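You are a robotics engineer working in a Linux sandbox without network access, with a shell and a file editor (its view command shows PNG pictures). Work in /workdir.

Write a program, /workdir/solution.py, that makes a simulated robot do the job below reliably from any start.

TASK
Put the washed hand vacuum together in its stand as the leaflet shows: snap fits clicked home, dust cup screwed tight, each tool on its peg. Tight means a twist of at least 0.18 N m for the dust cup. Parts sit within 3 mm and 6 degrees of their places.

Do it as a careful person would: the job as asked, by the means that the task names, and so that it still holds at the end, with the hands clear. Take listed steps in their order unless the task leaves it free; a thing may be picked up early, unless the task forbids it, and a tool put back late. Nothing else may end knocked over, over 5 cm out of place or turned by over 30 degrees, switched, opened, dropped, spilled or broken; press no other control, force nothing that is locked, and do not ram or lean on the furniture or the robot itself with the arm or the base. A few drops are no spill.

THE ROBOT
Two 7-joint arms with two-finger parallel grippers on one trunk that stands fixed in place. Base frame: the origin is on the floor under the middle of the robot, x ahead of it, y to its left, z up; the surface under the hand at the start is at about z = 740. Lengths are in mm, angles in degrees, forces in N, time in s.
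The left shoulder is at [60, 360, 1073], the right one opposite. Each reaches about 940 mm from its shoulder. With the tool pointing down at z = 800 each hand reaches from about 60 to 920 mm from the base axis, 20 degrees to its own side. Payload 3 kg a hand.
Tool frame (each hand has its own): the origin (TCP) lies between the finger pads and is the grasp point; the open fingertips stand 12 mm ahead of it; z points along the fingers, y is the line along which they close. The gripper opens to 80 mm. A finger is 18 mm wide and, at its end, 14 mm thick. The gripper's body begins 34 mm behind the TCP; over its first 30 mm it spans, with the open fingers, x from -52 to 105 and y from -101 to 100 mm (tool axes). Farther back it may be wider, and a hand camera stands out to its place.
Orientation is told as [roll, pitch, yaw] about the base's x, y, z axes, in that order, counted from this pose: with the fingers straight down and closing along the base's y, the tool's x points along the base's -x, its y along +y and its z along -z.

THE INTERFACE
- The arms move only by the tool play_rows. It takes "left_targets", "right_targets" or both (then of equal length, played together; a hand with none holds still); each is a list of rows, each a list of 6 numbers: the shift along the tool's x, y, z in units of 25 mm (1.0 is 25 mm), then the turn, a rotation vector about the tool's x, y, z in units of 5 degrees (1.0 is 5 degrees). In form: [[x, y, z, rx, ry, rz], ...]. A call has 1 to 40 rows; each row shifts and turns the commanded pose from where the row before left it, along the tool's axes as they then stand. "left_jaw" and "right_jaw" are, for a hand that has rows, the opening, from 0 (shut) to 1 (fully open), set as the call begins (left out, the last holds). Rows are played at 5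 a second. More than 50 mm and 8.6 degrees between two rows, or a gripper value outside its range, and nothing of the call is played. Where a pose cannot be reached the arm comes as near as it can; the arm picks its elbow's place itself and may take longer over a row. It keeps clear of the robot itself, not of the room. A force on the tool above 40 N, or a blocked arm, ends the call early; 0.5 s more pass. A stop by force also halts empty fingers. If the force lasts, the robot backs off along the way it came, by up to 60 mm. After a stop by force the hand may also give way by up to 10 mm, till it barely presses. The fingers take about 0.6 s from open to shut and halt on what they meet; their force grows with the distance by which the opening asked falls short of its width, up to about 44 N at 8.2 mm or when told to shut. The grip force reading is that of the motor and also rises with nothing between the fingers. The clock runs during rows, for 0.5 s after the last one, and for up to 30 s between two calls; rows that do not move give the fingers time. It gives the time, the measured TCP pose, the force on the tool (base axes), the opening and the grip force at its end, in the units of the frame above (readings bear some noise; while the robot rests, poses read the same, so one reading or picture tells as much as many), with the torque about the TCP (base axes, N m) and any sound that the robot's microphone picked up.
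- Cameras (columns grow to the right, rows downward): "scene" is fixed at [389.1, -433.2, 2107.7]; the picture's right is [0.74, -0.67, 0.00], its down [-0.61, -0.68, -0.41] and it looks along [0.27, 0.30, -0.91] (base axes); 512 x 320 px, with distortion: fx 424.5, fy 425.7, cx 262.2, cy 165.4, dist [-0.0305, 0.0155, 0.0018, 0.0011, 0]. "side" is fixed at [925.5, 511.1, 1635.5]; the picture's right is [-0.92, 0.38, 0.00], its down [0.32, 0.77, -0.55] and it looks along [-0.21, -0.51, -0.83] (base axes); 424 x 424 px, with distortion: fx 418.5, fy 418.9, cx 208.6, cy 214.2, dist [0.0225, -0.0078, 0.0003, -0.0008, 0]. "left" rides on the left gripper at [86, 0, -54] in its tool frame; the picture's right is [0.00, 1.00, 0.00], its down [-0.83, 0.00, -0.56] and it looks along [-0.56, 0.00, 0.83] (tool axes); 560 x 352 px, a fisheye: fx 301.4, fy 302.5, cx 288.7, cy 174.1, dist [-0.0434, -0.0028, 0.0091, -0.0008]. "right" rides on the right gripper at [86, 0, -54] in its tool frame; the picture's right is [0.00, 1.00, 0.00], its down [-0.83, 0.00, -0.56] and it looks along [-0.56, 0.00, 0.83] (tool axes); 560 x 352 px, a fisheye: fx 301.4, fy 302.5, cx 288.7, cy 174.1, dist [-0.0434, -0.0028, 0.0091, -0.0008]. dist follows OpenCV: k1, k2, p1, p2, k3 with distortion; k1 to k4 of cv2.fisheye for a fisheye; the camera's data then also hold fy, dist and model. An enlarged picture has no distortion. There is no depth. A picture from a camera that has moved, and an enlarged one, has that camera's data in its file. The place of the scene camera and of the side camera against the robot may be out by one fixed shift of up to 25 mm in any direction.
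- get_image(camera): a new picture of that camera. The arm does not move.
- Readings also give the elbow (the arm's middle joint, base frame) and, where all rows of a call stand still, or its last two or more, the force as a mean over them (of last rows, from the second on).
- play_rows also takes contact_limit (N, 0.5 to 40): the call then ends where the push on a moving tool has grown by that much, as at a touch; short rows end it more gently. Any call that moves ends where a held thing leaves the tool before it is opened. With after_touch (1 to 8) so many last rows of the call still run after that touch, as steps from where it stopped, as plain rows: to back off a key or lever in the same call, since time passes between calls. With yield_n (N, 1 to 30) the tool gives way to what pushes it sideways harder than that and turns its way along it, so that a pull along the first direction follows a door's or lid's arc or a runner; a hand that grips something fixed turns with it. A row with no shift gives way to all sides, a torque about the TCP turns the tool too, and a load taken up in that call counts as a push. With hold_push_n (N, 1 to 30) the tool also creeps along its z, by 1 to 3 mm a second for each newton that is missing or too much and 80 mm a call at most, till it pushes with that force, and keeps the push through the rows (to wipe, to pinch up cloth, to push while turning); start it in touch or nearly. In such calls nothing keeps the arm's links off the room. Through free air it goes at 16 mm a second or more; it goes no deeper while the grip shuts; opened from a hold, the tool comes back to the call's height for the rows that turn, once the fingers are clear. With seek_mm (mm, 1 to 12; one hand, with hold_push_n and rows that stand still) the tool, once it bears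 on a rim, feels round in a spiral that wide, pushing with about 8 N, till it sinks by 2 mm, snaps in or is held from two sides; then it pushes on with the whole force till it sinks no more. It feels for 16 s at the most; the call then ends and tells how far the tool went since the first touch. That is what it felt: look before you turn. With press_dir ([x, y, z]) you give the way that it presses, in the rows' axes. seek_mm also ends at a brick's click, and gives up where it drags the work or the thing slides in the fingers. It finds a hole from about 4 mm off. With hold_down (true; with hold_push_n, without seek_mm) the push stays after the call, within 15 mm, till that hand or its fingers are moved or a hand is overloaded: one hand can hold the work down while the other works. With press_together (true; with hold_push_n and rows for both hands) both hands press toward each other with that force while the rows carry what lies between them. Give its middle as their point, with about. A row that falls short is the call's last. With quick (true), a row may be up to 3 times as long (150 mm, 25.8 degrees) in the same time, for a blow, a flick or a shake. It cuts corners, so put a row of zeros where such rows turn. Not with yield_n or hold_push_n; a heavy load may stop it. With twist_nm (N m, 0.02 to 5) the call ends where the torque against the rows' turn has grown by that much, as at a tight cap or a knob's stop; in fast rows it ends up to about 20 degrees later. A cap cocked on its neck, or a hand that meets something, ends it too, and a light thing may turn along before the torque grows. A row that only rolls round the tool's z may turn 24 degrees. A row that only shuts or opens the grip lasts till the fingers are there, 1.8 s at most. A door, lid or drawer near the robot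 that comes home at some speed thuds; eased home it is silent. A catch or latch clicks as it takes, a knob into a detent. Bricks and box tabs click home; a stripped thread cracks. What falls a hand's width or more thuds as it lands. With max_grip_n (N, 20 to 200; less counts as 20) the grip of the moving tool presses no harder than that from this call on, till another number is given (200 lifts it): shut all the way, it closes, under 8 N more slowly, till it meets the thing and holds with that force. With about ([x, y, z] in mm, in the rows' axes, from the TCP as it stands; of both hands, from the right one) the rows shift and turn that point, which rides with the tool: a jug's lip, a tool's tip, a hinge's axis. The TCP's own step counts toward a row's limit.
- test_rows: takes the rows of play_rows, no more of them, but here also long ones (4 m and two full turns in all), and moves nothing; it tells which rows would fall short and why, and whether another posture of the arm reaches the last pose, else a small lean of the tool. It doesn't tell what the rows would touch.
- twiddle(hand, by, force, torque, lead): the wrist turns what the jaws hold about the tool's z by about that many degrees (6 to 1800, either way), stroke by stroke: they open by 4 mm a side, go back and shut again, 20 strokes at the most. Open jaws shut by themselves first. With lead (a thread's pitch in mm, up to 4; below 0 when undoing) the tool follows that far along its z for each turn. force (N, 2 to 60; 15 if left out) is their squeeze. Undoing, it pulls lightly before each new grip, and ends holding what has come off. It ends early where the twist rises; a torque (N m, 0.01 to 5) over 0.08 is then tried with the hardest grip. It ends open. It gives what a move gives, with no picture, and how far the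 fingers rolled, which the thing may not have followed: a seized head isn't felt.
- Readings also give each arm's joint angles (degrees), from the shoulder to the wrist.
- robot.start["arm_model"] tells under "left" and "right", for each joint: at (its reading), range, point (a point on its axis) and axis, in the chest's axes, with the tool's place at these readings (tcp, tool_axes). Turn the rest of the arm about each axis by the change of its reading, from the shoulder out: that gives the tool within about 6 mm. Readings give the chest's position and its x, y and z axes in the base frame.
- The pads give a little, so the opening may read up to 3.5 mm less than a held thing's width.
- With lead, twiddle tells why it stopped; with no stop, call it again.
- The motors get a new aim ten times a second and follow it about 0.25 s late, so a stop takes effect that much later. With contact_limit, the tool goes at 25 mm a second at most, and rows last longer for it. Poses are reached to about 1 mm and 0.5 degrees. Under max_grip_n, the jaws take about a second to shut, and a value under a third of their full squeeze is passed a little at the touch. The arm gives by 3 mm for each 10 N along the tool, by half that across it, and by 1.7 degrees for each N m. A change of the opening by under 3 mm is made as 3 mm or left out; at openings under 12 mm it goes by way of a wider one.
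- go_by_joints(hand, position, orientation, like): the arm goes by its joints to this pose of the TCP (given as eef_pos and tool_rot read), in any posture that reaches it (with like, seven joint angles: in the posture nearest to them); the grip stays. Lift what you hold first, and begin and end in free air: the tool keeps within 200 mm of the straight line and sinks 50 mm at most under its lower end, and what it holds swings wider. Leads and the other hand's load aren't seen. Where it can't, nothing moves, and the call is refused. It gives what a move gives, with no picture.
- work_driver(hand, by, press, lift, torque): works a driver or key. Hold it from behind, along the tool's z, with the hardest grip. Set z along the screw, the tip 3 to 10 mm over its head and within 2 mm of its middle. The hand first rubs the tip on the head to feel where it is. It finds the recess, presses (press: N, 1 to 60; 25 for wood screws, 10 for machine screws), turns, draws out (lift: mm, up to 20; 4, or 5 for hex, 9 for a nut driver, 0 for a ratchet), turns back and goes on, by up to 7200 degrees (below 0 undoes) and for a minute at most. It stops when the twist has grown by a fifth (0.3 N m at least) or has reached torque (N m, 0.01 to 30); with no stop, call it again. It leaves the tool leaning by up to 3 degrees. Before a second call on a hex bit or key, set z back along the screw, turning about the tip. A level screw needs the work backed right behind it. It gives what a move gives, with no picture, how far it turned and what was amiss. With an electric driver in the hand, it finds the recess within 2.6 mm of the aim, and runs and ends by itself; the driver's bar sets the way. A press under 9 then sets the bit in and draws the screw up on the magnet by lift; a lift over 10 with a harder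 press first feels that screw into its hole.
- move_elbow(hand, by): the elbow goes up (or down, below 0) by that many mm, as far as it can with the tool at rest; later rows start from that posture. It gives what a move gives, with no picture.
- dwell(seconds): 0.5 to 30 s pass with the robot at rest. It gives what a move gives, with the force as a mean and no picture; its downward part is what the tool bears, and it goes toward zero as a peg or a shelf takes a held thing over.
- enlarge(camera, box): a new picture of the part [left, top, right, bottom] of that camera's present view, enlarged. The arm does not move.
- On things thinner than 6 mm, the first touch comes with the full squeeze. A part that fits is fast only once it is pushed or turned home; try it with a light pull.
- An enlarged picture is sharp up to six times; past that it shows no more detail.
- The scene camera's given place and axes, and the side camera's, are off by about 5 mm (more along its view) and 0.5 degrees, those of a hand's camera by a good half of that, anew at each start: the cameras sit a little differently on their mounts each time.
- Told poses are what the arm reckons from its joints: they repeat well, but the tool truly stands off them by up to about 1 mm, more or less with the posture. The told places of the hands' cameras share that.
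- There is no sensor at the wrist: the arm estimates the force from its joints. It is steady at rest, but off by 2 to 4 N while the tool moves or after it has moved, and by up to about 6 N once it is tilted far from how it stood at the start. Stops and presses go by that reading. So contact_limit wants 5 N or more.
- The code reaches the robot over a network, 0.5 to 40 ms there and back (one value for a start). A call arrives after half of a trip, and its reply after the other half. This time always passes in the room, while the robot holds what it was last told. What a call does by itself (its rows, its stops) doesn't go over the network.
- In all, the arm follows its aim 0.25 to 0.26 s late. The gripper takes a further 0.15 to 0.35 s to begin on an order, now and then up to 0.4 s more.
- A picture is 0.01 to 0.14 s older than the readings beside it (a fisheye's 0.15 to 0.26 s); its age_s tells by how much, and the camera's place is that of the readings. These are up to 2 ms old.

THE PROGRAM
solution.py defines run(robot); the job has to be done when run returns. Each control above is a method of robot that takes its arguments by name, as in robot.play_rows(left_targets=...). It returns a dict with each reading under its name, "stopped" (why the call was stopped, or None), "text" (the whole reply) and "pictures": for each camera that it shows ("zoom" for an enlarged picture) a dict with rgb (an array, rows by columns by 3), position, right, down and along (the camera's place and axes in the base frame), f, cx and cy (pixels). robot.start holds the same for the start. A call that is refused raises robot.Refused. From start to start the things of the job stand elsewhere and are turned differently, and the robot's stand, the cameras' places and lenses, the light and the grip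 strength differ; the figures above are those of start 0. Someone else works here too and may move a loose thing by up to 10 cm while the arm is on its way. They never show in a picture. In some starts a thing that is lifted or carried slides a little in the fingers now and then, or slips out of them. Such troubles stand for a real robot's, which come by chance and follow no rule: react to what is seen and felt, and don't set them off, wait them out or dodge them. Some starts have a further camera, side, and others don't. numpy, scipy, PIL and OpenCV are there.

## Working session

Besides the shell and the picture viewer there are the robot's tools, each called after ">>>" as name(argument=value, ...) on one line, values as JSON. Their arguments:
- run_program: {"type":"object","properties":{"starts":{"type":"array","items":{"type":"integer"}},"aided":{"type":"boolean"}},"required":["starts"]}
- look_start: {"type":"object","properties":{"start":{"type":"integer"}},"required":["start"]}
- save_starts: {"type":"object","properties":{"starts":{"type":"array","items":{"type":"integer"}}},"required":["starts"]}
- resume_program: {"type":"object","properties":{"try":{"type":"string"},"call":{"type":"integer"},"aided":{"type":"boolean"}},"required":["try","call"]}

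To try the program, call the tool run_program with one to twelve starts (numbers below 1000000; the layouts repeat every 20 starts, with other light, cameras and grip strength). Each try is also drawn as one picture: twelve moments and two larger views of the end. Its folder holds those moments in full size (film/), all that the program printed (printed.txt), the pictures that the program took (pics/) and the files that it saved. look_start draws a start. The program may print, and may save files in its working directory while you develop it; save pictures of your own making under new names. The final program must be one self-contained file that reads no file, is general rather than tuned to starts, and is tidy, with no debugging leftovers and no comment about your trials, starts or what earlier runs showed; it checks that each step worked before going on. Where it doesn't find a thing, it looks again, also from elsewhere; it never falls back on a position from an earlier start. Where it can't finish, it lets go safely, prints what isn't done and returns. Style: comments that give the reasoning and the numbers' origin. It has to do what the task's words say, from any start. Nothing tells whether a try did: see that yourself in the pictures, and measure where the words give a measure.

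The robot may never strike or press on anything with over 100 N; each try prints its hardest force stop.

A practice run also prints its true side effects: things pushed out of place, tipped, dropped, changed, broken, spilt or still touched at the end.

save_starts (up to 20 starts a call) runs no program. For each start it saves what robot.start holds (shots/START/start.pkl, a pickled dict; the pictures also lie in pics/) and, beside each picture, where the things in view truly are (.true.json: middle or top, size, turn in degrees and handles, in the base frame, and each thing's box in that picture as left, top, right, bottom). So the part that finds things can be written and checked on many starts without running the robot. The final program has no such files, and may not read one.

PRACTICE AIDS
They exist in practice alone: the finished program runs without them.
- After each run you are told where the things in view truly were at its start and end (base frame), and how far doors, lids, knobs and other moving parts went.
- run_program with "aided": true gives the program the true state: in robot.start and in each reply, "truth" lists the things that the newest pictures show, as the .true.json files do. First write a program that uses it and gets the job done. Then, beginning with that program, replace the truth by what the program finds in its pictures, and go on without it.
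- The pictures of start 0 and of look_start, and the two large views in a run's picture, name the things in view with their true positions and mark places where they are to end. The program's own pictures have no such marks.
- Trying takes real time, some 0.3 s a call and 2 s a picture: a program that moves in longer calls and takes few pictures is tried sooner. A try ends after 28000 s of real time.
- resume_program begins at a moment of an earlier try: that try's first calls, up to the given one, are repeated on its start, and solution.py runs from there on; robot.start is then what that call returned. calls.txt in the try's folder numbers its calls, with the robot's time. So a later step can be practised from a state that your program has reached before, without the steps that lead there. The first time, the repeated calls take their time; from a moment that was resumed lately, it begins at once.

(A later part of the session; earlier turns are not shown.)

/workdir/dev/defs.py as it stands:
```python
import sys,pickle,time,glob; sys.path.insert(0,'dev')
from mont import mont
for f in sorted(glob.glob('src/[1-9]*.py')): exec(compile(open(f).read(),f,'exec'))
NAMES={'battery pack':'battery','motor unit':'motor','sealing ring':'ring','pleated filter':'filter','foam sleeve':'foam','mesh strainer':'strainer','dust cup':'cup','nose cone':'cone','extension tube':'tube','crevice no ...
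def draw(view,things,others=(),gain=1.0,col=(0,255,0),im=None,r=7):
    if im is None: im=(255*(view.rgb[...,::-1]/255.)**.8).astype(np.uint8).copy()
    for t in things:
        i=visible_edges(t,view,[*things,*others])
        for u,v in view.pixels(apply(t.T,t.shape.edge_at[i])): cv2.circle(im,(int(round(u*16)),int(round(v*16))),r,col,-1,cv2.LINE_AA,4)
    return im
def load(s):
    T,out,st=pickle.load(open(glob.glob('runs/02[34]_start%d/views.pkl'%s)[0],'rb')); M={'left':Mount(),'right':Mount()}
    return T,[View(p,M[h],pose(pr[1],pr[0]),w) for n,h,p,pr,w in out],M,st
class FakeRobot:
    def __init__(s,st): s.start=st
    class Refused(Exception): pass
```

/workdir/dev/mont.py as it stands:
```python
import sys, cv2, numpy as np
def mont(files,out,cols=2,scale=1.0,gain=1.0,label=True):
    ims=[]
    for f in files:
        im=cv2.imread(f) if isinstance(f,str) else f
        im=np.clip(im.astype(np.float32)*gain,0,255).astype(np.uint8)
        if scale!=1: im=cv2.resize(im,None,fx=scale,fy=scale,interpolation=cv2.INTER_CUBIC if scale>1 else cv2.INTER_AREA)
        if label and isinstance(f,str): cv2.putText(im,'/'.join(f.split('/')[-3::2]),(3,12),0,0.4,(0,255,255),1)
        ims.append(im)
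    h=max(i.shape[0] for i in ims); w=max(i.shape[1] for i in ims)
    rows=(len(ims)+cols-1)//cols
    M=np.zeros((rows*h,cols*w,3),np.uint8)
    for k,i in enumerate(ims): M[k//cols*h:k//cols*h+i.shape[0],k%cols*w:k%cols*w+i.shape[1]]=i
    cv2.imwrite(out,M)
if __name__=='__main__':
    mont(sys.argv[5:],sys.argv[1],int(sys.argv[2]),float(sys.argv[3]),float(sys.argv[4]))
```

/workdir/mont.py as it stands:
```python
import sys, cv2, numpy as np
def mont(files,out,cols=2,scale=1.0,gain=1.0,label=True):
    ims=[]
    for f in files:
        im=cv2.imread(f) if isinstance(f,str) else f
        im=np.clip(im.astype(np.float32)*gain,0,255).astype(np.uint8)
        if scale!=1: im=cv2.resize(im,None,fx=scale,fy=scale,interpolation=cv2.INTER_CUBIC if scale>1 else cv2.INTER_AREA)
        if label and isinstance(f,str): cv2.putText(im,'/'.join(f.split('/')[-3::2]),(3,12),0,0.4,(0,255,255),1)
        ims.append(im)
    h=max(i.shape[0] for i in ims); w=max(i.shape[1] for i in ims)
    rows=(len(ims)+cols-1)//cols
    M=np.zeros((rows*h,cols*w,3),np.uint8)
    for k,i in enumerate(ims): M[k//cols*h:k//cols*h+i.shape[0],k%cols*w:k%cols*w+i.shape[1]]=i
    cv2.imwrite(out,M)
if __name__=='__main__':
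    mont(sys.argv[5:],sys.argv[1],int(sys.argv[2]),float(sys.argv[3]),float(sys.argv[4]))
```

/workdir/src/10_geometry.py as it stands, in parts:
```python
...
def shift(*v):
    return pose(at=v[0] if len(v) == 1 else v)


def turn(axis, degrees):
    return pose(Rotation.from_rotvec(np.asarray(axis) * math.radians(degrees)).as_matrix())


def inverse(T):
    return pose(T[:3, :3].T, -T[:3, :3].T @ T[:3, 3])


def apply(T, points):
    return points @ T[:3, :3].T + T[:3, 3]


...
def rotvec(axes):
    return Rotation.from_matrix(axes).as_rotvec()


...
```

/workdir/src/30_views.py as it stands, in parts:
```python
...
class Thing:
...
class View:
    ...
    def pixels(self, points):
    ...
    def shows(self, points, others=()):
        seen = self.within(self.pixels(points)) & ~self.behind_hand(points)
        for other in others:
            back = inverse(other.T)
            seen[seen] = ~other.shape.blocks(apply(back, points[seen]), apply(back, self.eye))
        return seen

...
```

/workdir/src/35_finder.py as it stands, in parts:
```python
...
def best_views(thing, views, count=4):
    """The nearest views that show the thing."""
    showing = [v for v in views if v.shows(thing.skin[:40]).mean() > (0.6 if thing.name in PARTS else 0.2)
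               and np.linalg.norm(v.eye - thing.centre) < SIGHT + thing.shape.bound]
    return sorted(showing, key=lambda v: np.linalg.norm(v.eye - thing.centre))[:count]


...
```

View /workdir/v/a.png

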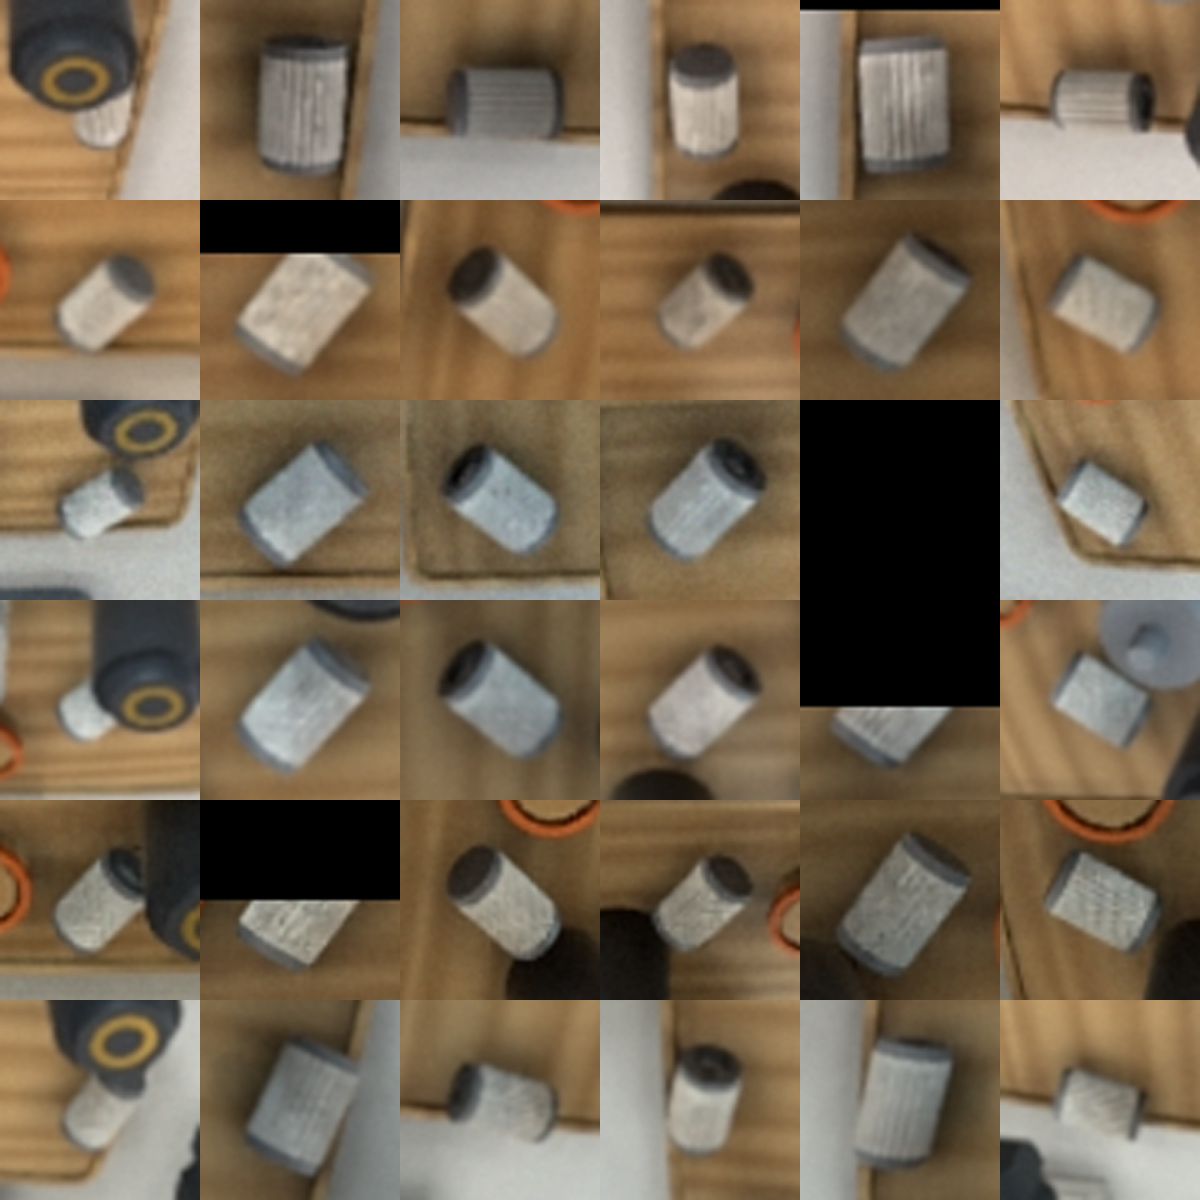

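```bash
cd /workdir; cat > dev/s14.py <<'E'
exec(open('dev/defs.py').read())
G=pickle.load(open('dev/G.pkl','rb')); ims=[]
a,b=np.meshgrid(np.arange(-230,230,1.),np.arange(320,-20,-1.))
acc=[]
for s in (100,101,102,105,109,112,113,117):
    T,V,M,st=load(s)
    for h in M: M[h].T=G[s][1][h]
    d=[[271,-79,-82],[263,-22,-94],[266,36,-77],0,0,[259,-4,-85],0,0,0,[261,13,-90],0,0,[268,0,-89],[256,3,-90],0,0,0,[274,3,-91]][s-100]
    c=T['vacuum stand']['centre']
    L=Thing('leaflet',shift(c[0]+d[0],c[1]+d[1],740)@turn(Z,d[2])@shift(0,-95,0)@turn(X,62))
    vs=best_views(L,V,6); T0=L.T.copy()
    h=fit([L],vs,[(3,3,3,3,.1,1)],reaches=(8,5,3,2),axes=T0[:3,:3])
    D=inverse(T0)@L.T; print(s,len(vs),np.round(h,2),D[:3,3].round(1),np.degrees(rotvec(D[:3,:3])).round(1))
    P=apply(L.T,np.stack([a,b,0*a+2],-1))
    for v in V:
        ok=v.shows(P.reshape(-1,3)).reshape(a.shape)&(np.linalg.norm(P-v.eye,axis=2)<480)
        im=cv2.remap(np.ascontiguousarray(v.rgb[...,::-1]),v.pixels(P).astype(np.float32),None,cv2.INTER_LINEAR).astype(np.float32); im[~ok]=np.nan; acc.append(im[::1,::1].astype(np.float16))
im=np.nan_to_num(np.nanmedian(np.array(acc,np.float32),0)).astype(np.uint8)
im=cv2.resize(im,None,fx=2,fy=2)
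for x,y,z in SHAPES['leaflet'].edge_at[SHAPES['leaflet'].sharp]: cv2.circle(im,(int((x+230)*2),int((320-y)*2)),1,(0,255,0),-1)
mont([im],'v/a.png',1,1,1.3)
E
python dev/s14.py 2>/dev/null
```

```text
100 6 [0.51] [0.7 3.8 1.7] [-2.2  0.2 -0. ]
101 6 [0.58] [0.1 4.1 2.3] [-2.2  0.   0.3]
102 6 [0.55] [-0.9  4.6  1.6] [-2.4 -0.3 -0. ]
105 6 [0.5] [-2.8  4.1  0.7] [-2.7 -0.3 -0.5]
109 6 [0.6] [-0.3  4.5  1.7] [-1.9 -0.1  0.1]
112 6 [0.56] [-0.5  5.5  1.9] [-2.  -0.1 -0. ]
113 6 [0.56] [-0.3  4.8  2.8] [-2.  -0.2 -0.1]
117 6 [0.5] [-1.   4.9  0.3] [-1.6 -0.1  0. ]
```

View /workdir/v/a.png

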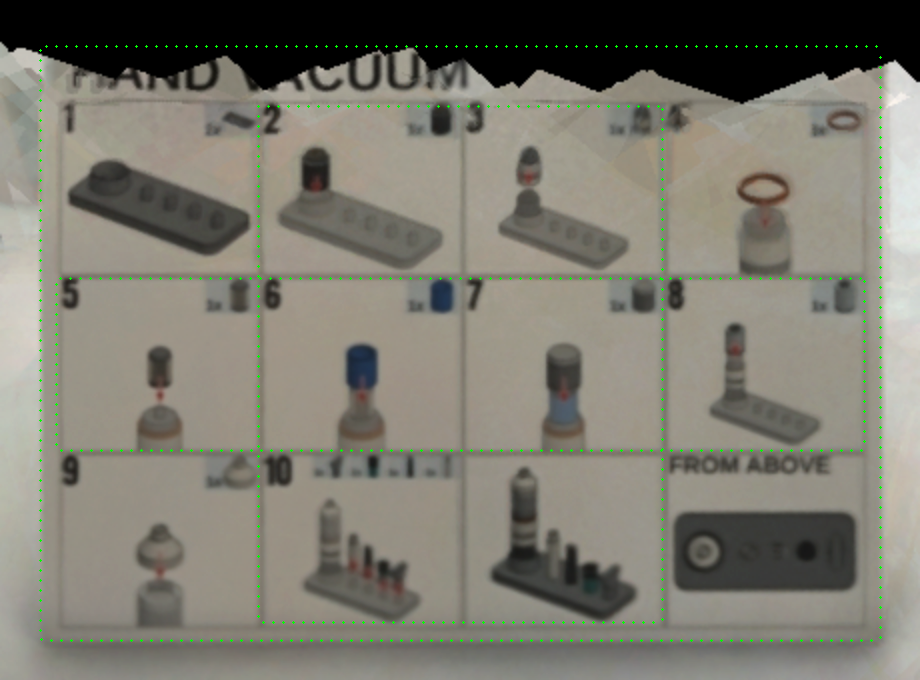

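```bash
cd /workdir; ls; wc -l src/*; cat src/10_geometry.py src/20_solids.py
```

```text
dev
last.sh
m2.py
mont.py
pics
runs
shots
solution.py
src
start0
v
   81 src/10_geometry.py
  153 src/20_solids.py
   59 src/25_catalogue.py
   28 src/26_parts.py
   51 src/27_hand.py
  201 src/30_views.py
  140 src/35_finder.py
   72 src/40_kinematics.py
  139 src/50_arm.py
  111 src/60_bench.py
  187 src/70_planner.py
 1222 total
import functools
import itertools
import math
from collections import namedtuple

import cv2
import numpy as np
from scipy.ndimage import maximum_filter, minimum_filter
from scipy.spatial.transform import Rotation

# ======================================================================================
# Poses: 4 x 4 matrices, lengths in mm, angles in degrees
# ======================================================================================

X, Y, Z = np.eye(3)


def unit(v):
    return v / np.maximum(np.linalg.norm(v, axis=-1, keepdims=True), 1e-9)


def pose(axes=np.eye(3), at=(0, 0, 0)):
    T = np.eye(4)
    T[:3, :3], T[:3, 3] = axes, at
    return T


def shift(*v):
    return pose(at=v[0] if len(v) == 1 else v)


def turn(axis, degrees):
    return pose(Rotation.from_rotvec(np.asarray(axis) * math.radians(degrees)).as_matrix())


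def inverse(T):
    return pose(T[:3, :3].T, -T[:3, :3].T @ T[:3, 3])


def apply(T, points):
    return points @ T[:3, :3].T + T[:3, 3]


def about(T, centre):
    """The motion T, its turn taken round `centre`."""
    return shift(centre) @ T @ shift(-np.asarray(centre))


def nudge(step):
    """A small motion from six numbers: a shift in mm, then a rotation vector in radians."""
    return pose(Rotation.from_rotvec(step[3:]).as_matrix(), step[:3])


def rotvec(axes):
    return Rotation.from_matrix(axes).as_rotvec()


def angle(a, b):
    return math.degrees(math.acos(np.clip(unit(a) @ unit(b), -1, 1)))


def swing(a, b):
    """The shortest turn that takes direction a to direction b."""
    return turn(unit(np.cross(a, b)), angle(a, b))


def heading(v):
    return math.degrees(math.atan2(v[1], v[0]))


def apart(A, B):
    """Distance and angle between two poses."""
    return (np.linalg.norm(A[:3, 3] - B[:3, 3]),
            math.degrees(np.linalg.norm(rotvec(A[:3, :3].T @ B[:3, :3]))))


def between(A, B, share):
    return pose(A[:3, :3] @ Rotation.from_rotvec(share * rotvec(A[:3, :3].T @ B[:3, :3])).as_matrix(),
                A[:3, 3] + share * (B[:3, 3] - A[:3, 3]))


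# ======================================================================================
# Shapes
# ======================================================================================

class Solid:
    """A turned body round the z axis.

    The outline is a closed list of (radius, height, paint), running up the outside and down the
    inside; the paint is that of the band that begins there. Two more numbers in a row pull that
    section apart along x and y into a rounded rectangle (flat nozzles, plates).
    """
    CELL, PAD = 0.25, 8.0       # grid and border of the distance map of the section

    def __init__(self, outline, at=(0, 0, 0), spacing=1.5):
        self.at = np.array(at, float)
        self.rows = np.array([(r, z, *(more or (0, 0))) for r, z, _, *more in outline], float)
        self.paints = [row[2] for row in outline]
        self._map_section()
        self._sample_surface(spacing)

    def _map_section(self):
        r, z = self.rows[:, 0], self.rows[:, 1]
        self.floor = z.min() - self.PAD
        size = np.array([z.max() + self.PAD - self.floor, r.max() + 2 * self.PAD]) / self.CELL
        mask = np.zeros(size.astype(int) + 1, np.uint8)
        # The section is drawn across the axis, so that the axis doesn't count as a surface.
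        corners = np.c_[np.where(r > 0, r + self.PAD, 0), z - self.floor] / self.CELL
        cv2.fillPoly(mask, [np.round(corners).astype(np.int32)], 1)
        outside, inside = (cv2.distanceTransform(m, cv2.DIST_L2, 5) for m in (1 - mask, mask))
        self.section = (outside - np.maximum(inside - 1, 0)) * self.CELL
        outer = self.rows[r > 0]
        self.stretch = outer[np.argsort(outer[:, 1], kind="stable")][:, 1:] if outer[:, 2:].any() else None

    def distance(self, points):
        """Distance of points from the surface, below zero inside."""
        x, y, z = np.moveaxis(points - self.at, -1, 0)
        if self.stretch is not None:
            heights, along_x, along_y = self.stretch.T
            x = np.maximum(np.abs(x) - np.interp(z, heights, along_x), 0)
            y = np.maximum(np.abs(y) - np.interp(z, heights, along_y), 0)
        row, col = (z - self.floor) / self.CELL, (np.hypot(x, y) + self.PAD) / self.CELL
        i, j = np.clip(row, 0, self.section.shape[0] - 1), np.minimum(col, self.section.shape[1] - 1)
        near = self.section[(i + 0.5).astype(int), (j + 0.5).astype(int)]
        beyond = np.hypot(row - i, col - j) * self.CELL
        return np.where(beyond > 0, np.maximum(np.hypot(near, beyond), near + 0.8 * beyond), near)

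    def _sample_surface(self, spacing):
        """Points on the edges of a fine mesh, each with the normals of the two faces that meet there."""
        quarter = np.linspace(0, 90, 13)
        phi = np.radians(np.concatenate([quarter + 90 * k for k in range(4)]))
        corner = np.repeat([[1, 1], [-1, 1], [-1, -1], [1, -1]], len(quarter), axis=0)
        ray = np.c_[np.cos(phi), np.sin(phi)]
        mesh = np.array([np.c_[r * ray + corner * (max(ex, 1e-3), max(ey, 1e-3)), np.full(len(phi), z)]
                         for r, z, ex, ey in self.rows]) + self.at
        round_ = np.roll(mesh, -1, 1) - mesh
        up = np.roll(mesh, -1, 0) - mesh
        normal = unit(np.cross(unit(round_) + unit(np.roll(round_, -1, 0)), up + np.roll(up, -1, 1)))
        edges, faces = [], []
        for i, (r, *_) in enumerate(self.rows):
            if r > 0:
                length = np.r_[0, np.cumsum(np.linalg.norm(round_[i], axis=1))]
                s = np.arange(spacing / 2, length[-1], spacing)
                k = np.searchsorted(length, s) - 1
                tangent = unit(round_[i, k])
                sharp = (np.sum(normal[i, k] * normal[i - 1, k], 1) < math.cos(math.radians(28))) \
                    | (self.paints[i] != self.paints[i - 1])
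                edges.append((mesh[i, k] + tangent * (s - length[k])[:, None], tangent,
                              normal[i, k], normal[i - 1, k], sharp, np.full(len(k), i)))
            if r > 0 or self.rows[(i + 1) % len(self.rows), 0] > 0:
                count = math.ceil(np.linalg.norm(up[i], axis=1).max() / spacing)
                for share in (np.arange(count) + 0.5) / count:
                    points = mesh[i] + share * up[i]
                    edges.append((points, unit(up[i]), normal[i], np.roll(normal[i], 1, 0),
                                  np.zeros(len(phi), bool), np.full(len(phi), i + share)))
                    for part in np.arange(0.5, 8) / 8:
                        faces.append((points + part * (round_[i] + share * (np.roll(up[i], -1, 0) - up[i])),
                                      normal[i], np.full(len(phi), list(PAINTS).index(self.paints[i])),
                                      np.linalg.norm(round_[i] * (1 - share) + round_[(i + 1) % len(mesh)] * share, axis=1)
                                      * np.linalg.norm(up[i], axis=1) / count))
        self.edges = [np.concatenate(column) for column in zip(*edges)]
        self.faces = [np.concatenate(column) for column in zip(*faces)]


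class Shape:
    """One or more solids that make up a thing."""

    def __init__(self, *solids):
        self.solids = solids
        self.edge_at, self.tangent, self.normal_a, self.normal_b, self.sharp, self.row = (
            np.concatenate(column) for column in zip(*(s.edges for s in solids)))
        at, normal, paint, area = (np.concatenate(column) for column in zip(*(s.faces for s in solids)))
        # 1200 points spread by area serve for colours and for clearances.
        pick = np.searchsorted(np.cumsum(area) / area.sum(), np.random.default_rng(0).random(1200))
        self.skin, self.skin_normal, self.skin_paint = at[pick], normal[pick], paint[pick]
        low, high = self.edge_at.min(0), self.edge_at.max(0)
        self.middle, self.height = (low + high) / 2, high[2]
        self.bound = np.linalg.norm(self.edge_at - self.middle, axis=1).max()
        self.radius = np.hypot(*self.edge_at[:, :2].T).max()
        self.round = len(solids) == 1 and solids[0].stretch is None
        self.sketches = {}

    def distance(self, points):
        return np.min([s.distance(points) for s in self.solids], axis=0)

    def blocks(self, points, eye):
        """Which of the points the shape hides from the eye (all in its own frame)."""
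        ray = unit(eye - points)
        along = np.sum((self.middle - points) * ray, 1)
        half = np.sqrt(np.maximum(self.bound ** 2 - np.sum((self.middle - points) ** 2, 1) + along ** 2, 0))
        go, stop = np.maximum(along - half, 0.8), np.minimum(along + half, np.linalg.norm(eye - points, axis=1))
        hidden = np.zeros(len(points), bool)
        live = np.flatnonzero(go < stop)
        while len(live):
            gap = self.distance(points[live] + go[live, None] * ray[live])
            hidden[live[gap < -0.2]] = True
            go[live] += np.maximum(0.8 * gap, 1.0)
            live = live[(gap >= -0.2) & (go[live] < stop[live])]
        return hidden

    def edges_seen_from(self, eye):
        """Indices of the edge points that show: outlines, creases and changes of paint."""
        sight = eye - self.edge_at
        a, b = np.sum(sight * self.normal_a, 1) > 0, np.sum(sight * self.normal_b, 1) > 0
        index = np.flatnonzero((a != b) | (self.sharp & a))
        return index[~self.blocks(self.edge_at[index], eye)]

    def skin_seen_from(self, eye):
        facing = np.sum(unit(eye - self.skin) * self.skin_normal, 1)
        index = np.flatnonzero(facing > 0.35)
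        return index[~self.blocks(self.skin[index], eye)]

    def sketch(self, direction):
        """A few edge points and skin points that show from about this direction, for the coarse search."""
        key = tuple(np.round(4 * unit(direction)))
        if key not in self.sketches:
            eye = self.middle + 400 * unit(np.array(key))
            edges = np.random.default_rng(0).permutation(self.edges_seen_from(eye))
            self.sketches[key] = edges[:60], self.skin_seen_from(eye)[:30]
        return self.sketches[key]

    def rests(self):
        """The ways the shape can rest on a flat top, standing first: poses with its middle over the origin."""
        rests, weight = [], self.skin.mean(0)
        for roll in (0,) if self.round else (0, 90):
            turns = [turn(Y, tilt) @ turn(Z, roll) for tilt in range(0, 181, 2)]
            height = np.array([((weight - self.edge_at) @ T[2, :3]).max() for T in turns])
            for k in np.flatnonzero(height <= minimum_filter(height, 9, mode="mirror")):
                if roll == 0 or 0 < k < len(turns) - 1:
                    middle = apply(turns[k], self.middle)
                    rests.append(shift(-middle[0], -middle[1], -(self.edge_at @ turns[k][2, :3]).min()) @ turns[k])
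        return rests
```

```bash
cd /workdir; cat src/25_catalogue.py src/26_parts.py src/27_hand.py
```

```text
# How each paint looks against the table top, which is the white card for every picture. The numbers
# are logarithms: brightness, red over green, blue over green, then the spread of brightness and of hue.
PAINTS = dict(
    black=(-1.3, 0.0, 0.02, 0.27, 0.08), dark=(-1.0, 0.0, 0.0, 0.45, 0.07), grey=(-0.52, -0.01, 0.03, 0.22, 0.06),
    steel=(-0.45, 0.03, -0.01, 0.4, 0.07), striped=(-0.5, 0.03, -0.02, 0.35, 0.07), white=(-0.2, 0.02, -0.01, 0.28, 0.06),
    gold=(-0.75, 0.15, -0.4, 0.3, 0.13), orange=(-0.8, 0.55, -0.52, 0.3, 0.13), wood=(-0.5, 0.2, -0.31, 0.3, 0.08),
    blue=(-1.0, -0.4, 0.45, 0.55, 0.18), teal=(-1.1, -0.5, 0.0, 0.3, 0.2))

# Outlines as (radius, height, paint), measured in enlarged pictures of the parts. Each part stands
# as it does in the finished vacuum, with its foot at height 0.
SOCKET_X = -95                                                      # along the stand, from its middle
PEG_X = dict(tube=-25, crevice=20, brush=65, mattress=110)          # the leaflet's view from above
TOOL_BORE = [(0, 22, "dark"), (9.5, 22, "dark")]
OUTLINES = dict(
    battery=[(0, 0, "black"), (23, 0, "black"), (24.4, 1.4, "black"), (24.4, 58, "black"), (18.9, 58, "black"),
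             (18.9, 66, "black"), (17.5, 68, "black"), (12, 68, "gold"), (8, 68, "black"), (0, 68, "black")],
    motor=[(0, 12, "dark"), (19.2, 12, "dark"), (19.2, 2, "dark"), (20.3, 0, "white"), (24.4, 0, "white"),
           (24.4, 17.5, "striped"), (24.4, 27.5, "white"), (24.4, 55, "white"), (20, 55, "grey"), (20, 69.4, "grey"),
           (19.6, 70, "grey"), (6, 70, "grey"), (6, 78.7, "grey"), (4.5, 82, "grey"), (0, 82, "grey")],
    ring=[(20.8, 0, "orange"), (24.4, 0, "orange"), (24.4, 5, "orange"), (20.8, 5, "orange")],
    filter=[(0, 14, "dark"), (6.1, 14, "dark"), (6.1, 2, "dark"), (7.4, 0, "grey"), (12.6, 0, "grey"),
            (12.6, 4.2, "white"), (12.6, 36, "grey"), (12.6, 38.4, "grey"), (11.5, 40, "grey"), (0, 40, "grey")],
    foam=[(13, 0, "blue"), (16.3, 0, "blue"), (16.3, 36, "blue"), (13, 36, "blue")],
    strainer=[(0, 42, "dark"), (17.5, 42, "dark"), (17.5, 0, "steel"), (19.4, 0, "steel"), (19.4, 42.6, "steel"),
              (18.4, 45, "steel"), (0, 45, "steel")],
    cup=[(21.5, 0, "dark"), (24.5, 0, "dark"), (24.5, 7, "grey"), (24.5, 62.3, "grey"), (13.8, 62.3, "grey"),
         (13.8, 70.3, "grey"), (12.5, 72, "grey"), (7.8, 72, "dark"), (7.8, 60, "grey"), (21.5, 60, "grey")],
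    cone=[(16, 0, "white"), (24.5, 0, "white"), (24.5, 12, "white"), (10.8, 29, "white"), (9, 29, "white"),
          (9, 38, "white"), (6.4, 38, "dark"), (6.4, 11, "dark"), (14.5, 11, "dark")],
    tube=[(10, 0, "white"), (12.5, 0, "white"), (12.5, 24, "white"), (11.5, 85, "white"), (9, 85, "white"),
          (9, 100, "white"), (6.3, 100, "dark"), (6.3, 22, "dark"), (9.5, 22, "dark")],
    crevice=TOOL_BORE + [(10, 0, "black"), (12.4, 0, "black"), (12.4, 24, "black"), (4.7, 40, "black", 6.8, 1.2),
                         (3.1, 85, "black", 7.3, 0.9), (0, 85, "black")],
    brush=TOOL_BORE + [(10, 0, "teal"), (12.4, 0, "teal"), (12.4, 24, "teal"), (14.9, 32, "teal"), (13.5, 32, "black"),
                       (16.4, 52, "black"), (0, 52, "black")],
    mattress=TOOL_BORE + [(10, 0, "grey"), (12.4, 0, "grey"), (12.4, 24, "grey"), (4.3, 52, "grey", 2.7, 23),
                          (4.3, 58, "grey", 2.7, 23), (0, 58, "grey")],
    boss=[(0, 0, "wood"), (21.5, 0, "wood"), (21.5, 12, "wood"), (20.4, 12, "wood"), (18, 16, "wood"), (0, 16, "wood")])
PLATE = [(0, 0, "grey"), (20, 0, "grey", 120, 40), (20, 18, "grey", 120, 40), (18, 20, "grey", 120, 40), (0, 20, "grey")]
SOCKET = [(25.3, 20, "grey"), (31.4, 20, "grey"), (29.5, 46, "grey"), (26.9, 46, "dark")]
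PEG = [(0, 20, "grey"), (9, 20, "grey"), (9, 36.5, "grey"), (7, 41, "grey"), (0, 41, "grey")]
TRAY = [(0, 0, "wood"), (10, 0, "wood", 100, 125), (10, 10, "wood", 100, 125), (5, 10, "wood", 100, 125),
        (5, 6, "wood", 100, 125), (0, 6, "wood")]


def panel(width, length, thickness, middle):
    half = (width / 2 - 1, length / 2 - 1)
    return Solid([(0, 0, "white"), (1, 0, "white", *half), (1, thickness, "white", *half), (0, thickness, "white")],
                 (0, middle, 0), spacing=5)


SHAPES = {name: Shape(Solid(outline)) for name, outline in OUTLINES.items()}
SHAPES["tray"] = Shape(Solid(TRAY, spacing=4))
SHAPES["stand"] = Shape(Solid(PLATE, spacing=3), Solid(SOCKET, (SOCKET_X, 0, 0)),
                        *(Solid(PEG, (x, 0, 0)) for x in PEG_X.values()))
# The leaflet is an A3 board that leans back; the two inner panels stand for the lines of its printed grid.
SHAPES["leaflet"] = Shape(panel(420, 297, 2, 148.5), panel(404, 86, 2.6, 138), panel(202, 258, 2.6, 138))
LEAFLET_LEAN = turn(X, 62)

# onto: what the part is lined up with. seat: height of its foot over the stand's underside when it is
# home. travel: how far above that it first reaches over what is there. snaps: it has to be pressed.
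# pinches: heights on the part at which the pads may take it, best first; a second number is the
# heading along which the fingers must close on a flat nozzle.
Part = namedtuple("Part", "onto seat travel snaps pinches")
PARTS = dict(       # in the leaflet's order; the tools from the outermost peg in, so none is reached over
    battery=Part("stand", 20, 26, False, (46, 36, 26)),
    motor=Part("battery", 78, 10, True, (48, 38, 28, 18)),
    ring=Part("motor", 133, 27, False, (-0.5, 7.8)),
    filter=Part("motor", 148, 12, True, (24, 17, 31)),
    foam=Part("filter", 148, 40, False, (30, 22)),
    strainer=Part("foam", 148, 40, False, (34, 24)),
    cup=Part("motor", 142, 51, False, (50, 40, 28, 18)),
    cone=Part("cup", 201, 10, True, (8.5, 35.5)),
    mattress=Part("stand", 20, 21, False, ((56, 90), (56, 0))),
    brush=Part("stand", 20, 21, False, (40, 17)),
    crevice=Part("stand", 20, 21, False, ((70, 0), (58, 0), (76, 0))),
    tube=Part("stand", 20, 21, False, (72, 91.5, 56)))
EITHER_WAY_UP = ("ring", "foam")
CUP_THREAD = 4.0        # mm: the thread's pitch, and about how far the cup sinks from its first turn to tight

TABLE_Z = 740.0
FLOORS = dict(tray=6, stand=20)                 # how high things stand on these
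BOSS_SEAT = 12                                  # the ring waits on a boss, this far over its tray's floor
WORK_AREA = ((450, 990), (-620, 620))           # x and y of the table within the arms' reach
OVERHEAD = 865.0                                # above this, no loose part can be met (the tube is 100 mm tall)


# ======================================================================================
# The hand's own shape, in its tool frame
# ======================================================================================

DOWN = pose(np.diag([-1.0, 1.0, -1.0]))     # the tool at roll, pitch and yaw zero
PAD = 6.0               # parts are pinched this far ahead of the TCP, so the fingertips overhang by 6 mm only
MOUNT_SLACK = np.array([3, 3, 5, 0.006, 0.006, 0.006])      # a hand camera's told error: mm, then radians

# Boxes as [low corner, high corner]: the palm, a bracket, the camera and its rod.
BODY_BOXES = np.array([[[-22, -101, -108], [22, 101, -34]], [[-52, -17, -82], [-22, 17, -44]],
                       [[72, -15, -82], [110, 15, -44]], [[22, -8, -98], [80, 8, -64]]], float)
# One finger from its pad's face outward: it grows wider and thicker toward the palm.
FINGER_BOXES = np.array([[[-9, 0, -6.5], [9, 14, 12]], [[-10.5, 3, -22], [10.5, 22, -6.5]],
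                         [[-13, 3, -34], [13, 27, -22]]], float)
# Balls as (x, y, z, radius) for the wrist. The arms are mirror images, so its bump is on both sides here.
WRIST_BALLS = np.array([[0, 0, -125, 48], [-38, 38, -128, 36], [-38, -38, -128, 36], [0, 0, -170, 52], [0, 0, -215, 52]])


def finger_boxes(opening):
    one = FINGER_BOXES + (0, opening / 2, 0)
    return np.concatenate([one, np.sort(one * (1, -1, 1), axis=1)])


def box_balls(boxes, spacing, margin):
    """Small balls all over the boxes' faces; their radius is the distance to keep."""
    balls = []
    for low, high in boxes:
        marks = [np.linspace(a, b, math.ceil((b - a) / spacing) + 1) for a, b in zip(low, high)]
        grid = np.stack(np.meshgrid(*marks), -1).reshape(-1, 3)
        faces = grid[np.any(np.isclose(grid, low) | np.isclose(grid, high), 1)]
        balls.append(np.c_[faces, np.full(len(faces), margin)])
    return np.concatenate(balls)


@functools.lru_cache(maxsize=None)
def hand_balls(opening):
    """The whole hand. Parts are known to about 1 mm; the body, far from the pinch, gets more room."""
    return np.concatenate([box_balls(finger_boxes(opening), 6, 1.2), box_balls(BODY_BOXES, 11, 5),
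                           WRIST_BALLS + (0, 0, 0, 5)])


def placed(balls, poses):
    """Balls given in the tool frame, at each of the tool's poses."""
    centres = balls[:, :3] @ poses[:, :3, :3].transpose(0, 2, 1) + poses[:, None, :3, 3]
    return np.concatenate([centres, np.broadcast_to(balls[:, 3:], (*centres.shape[:2], 1))], 2)


def raised(T, mm):
    return shift(0, 0, mm) @ T
```

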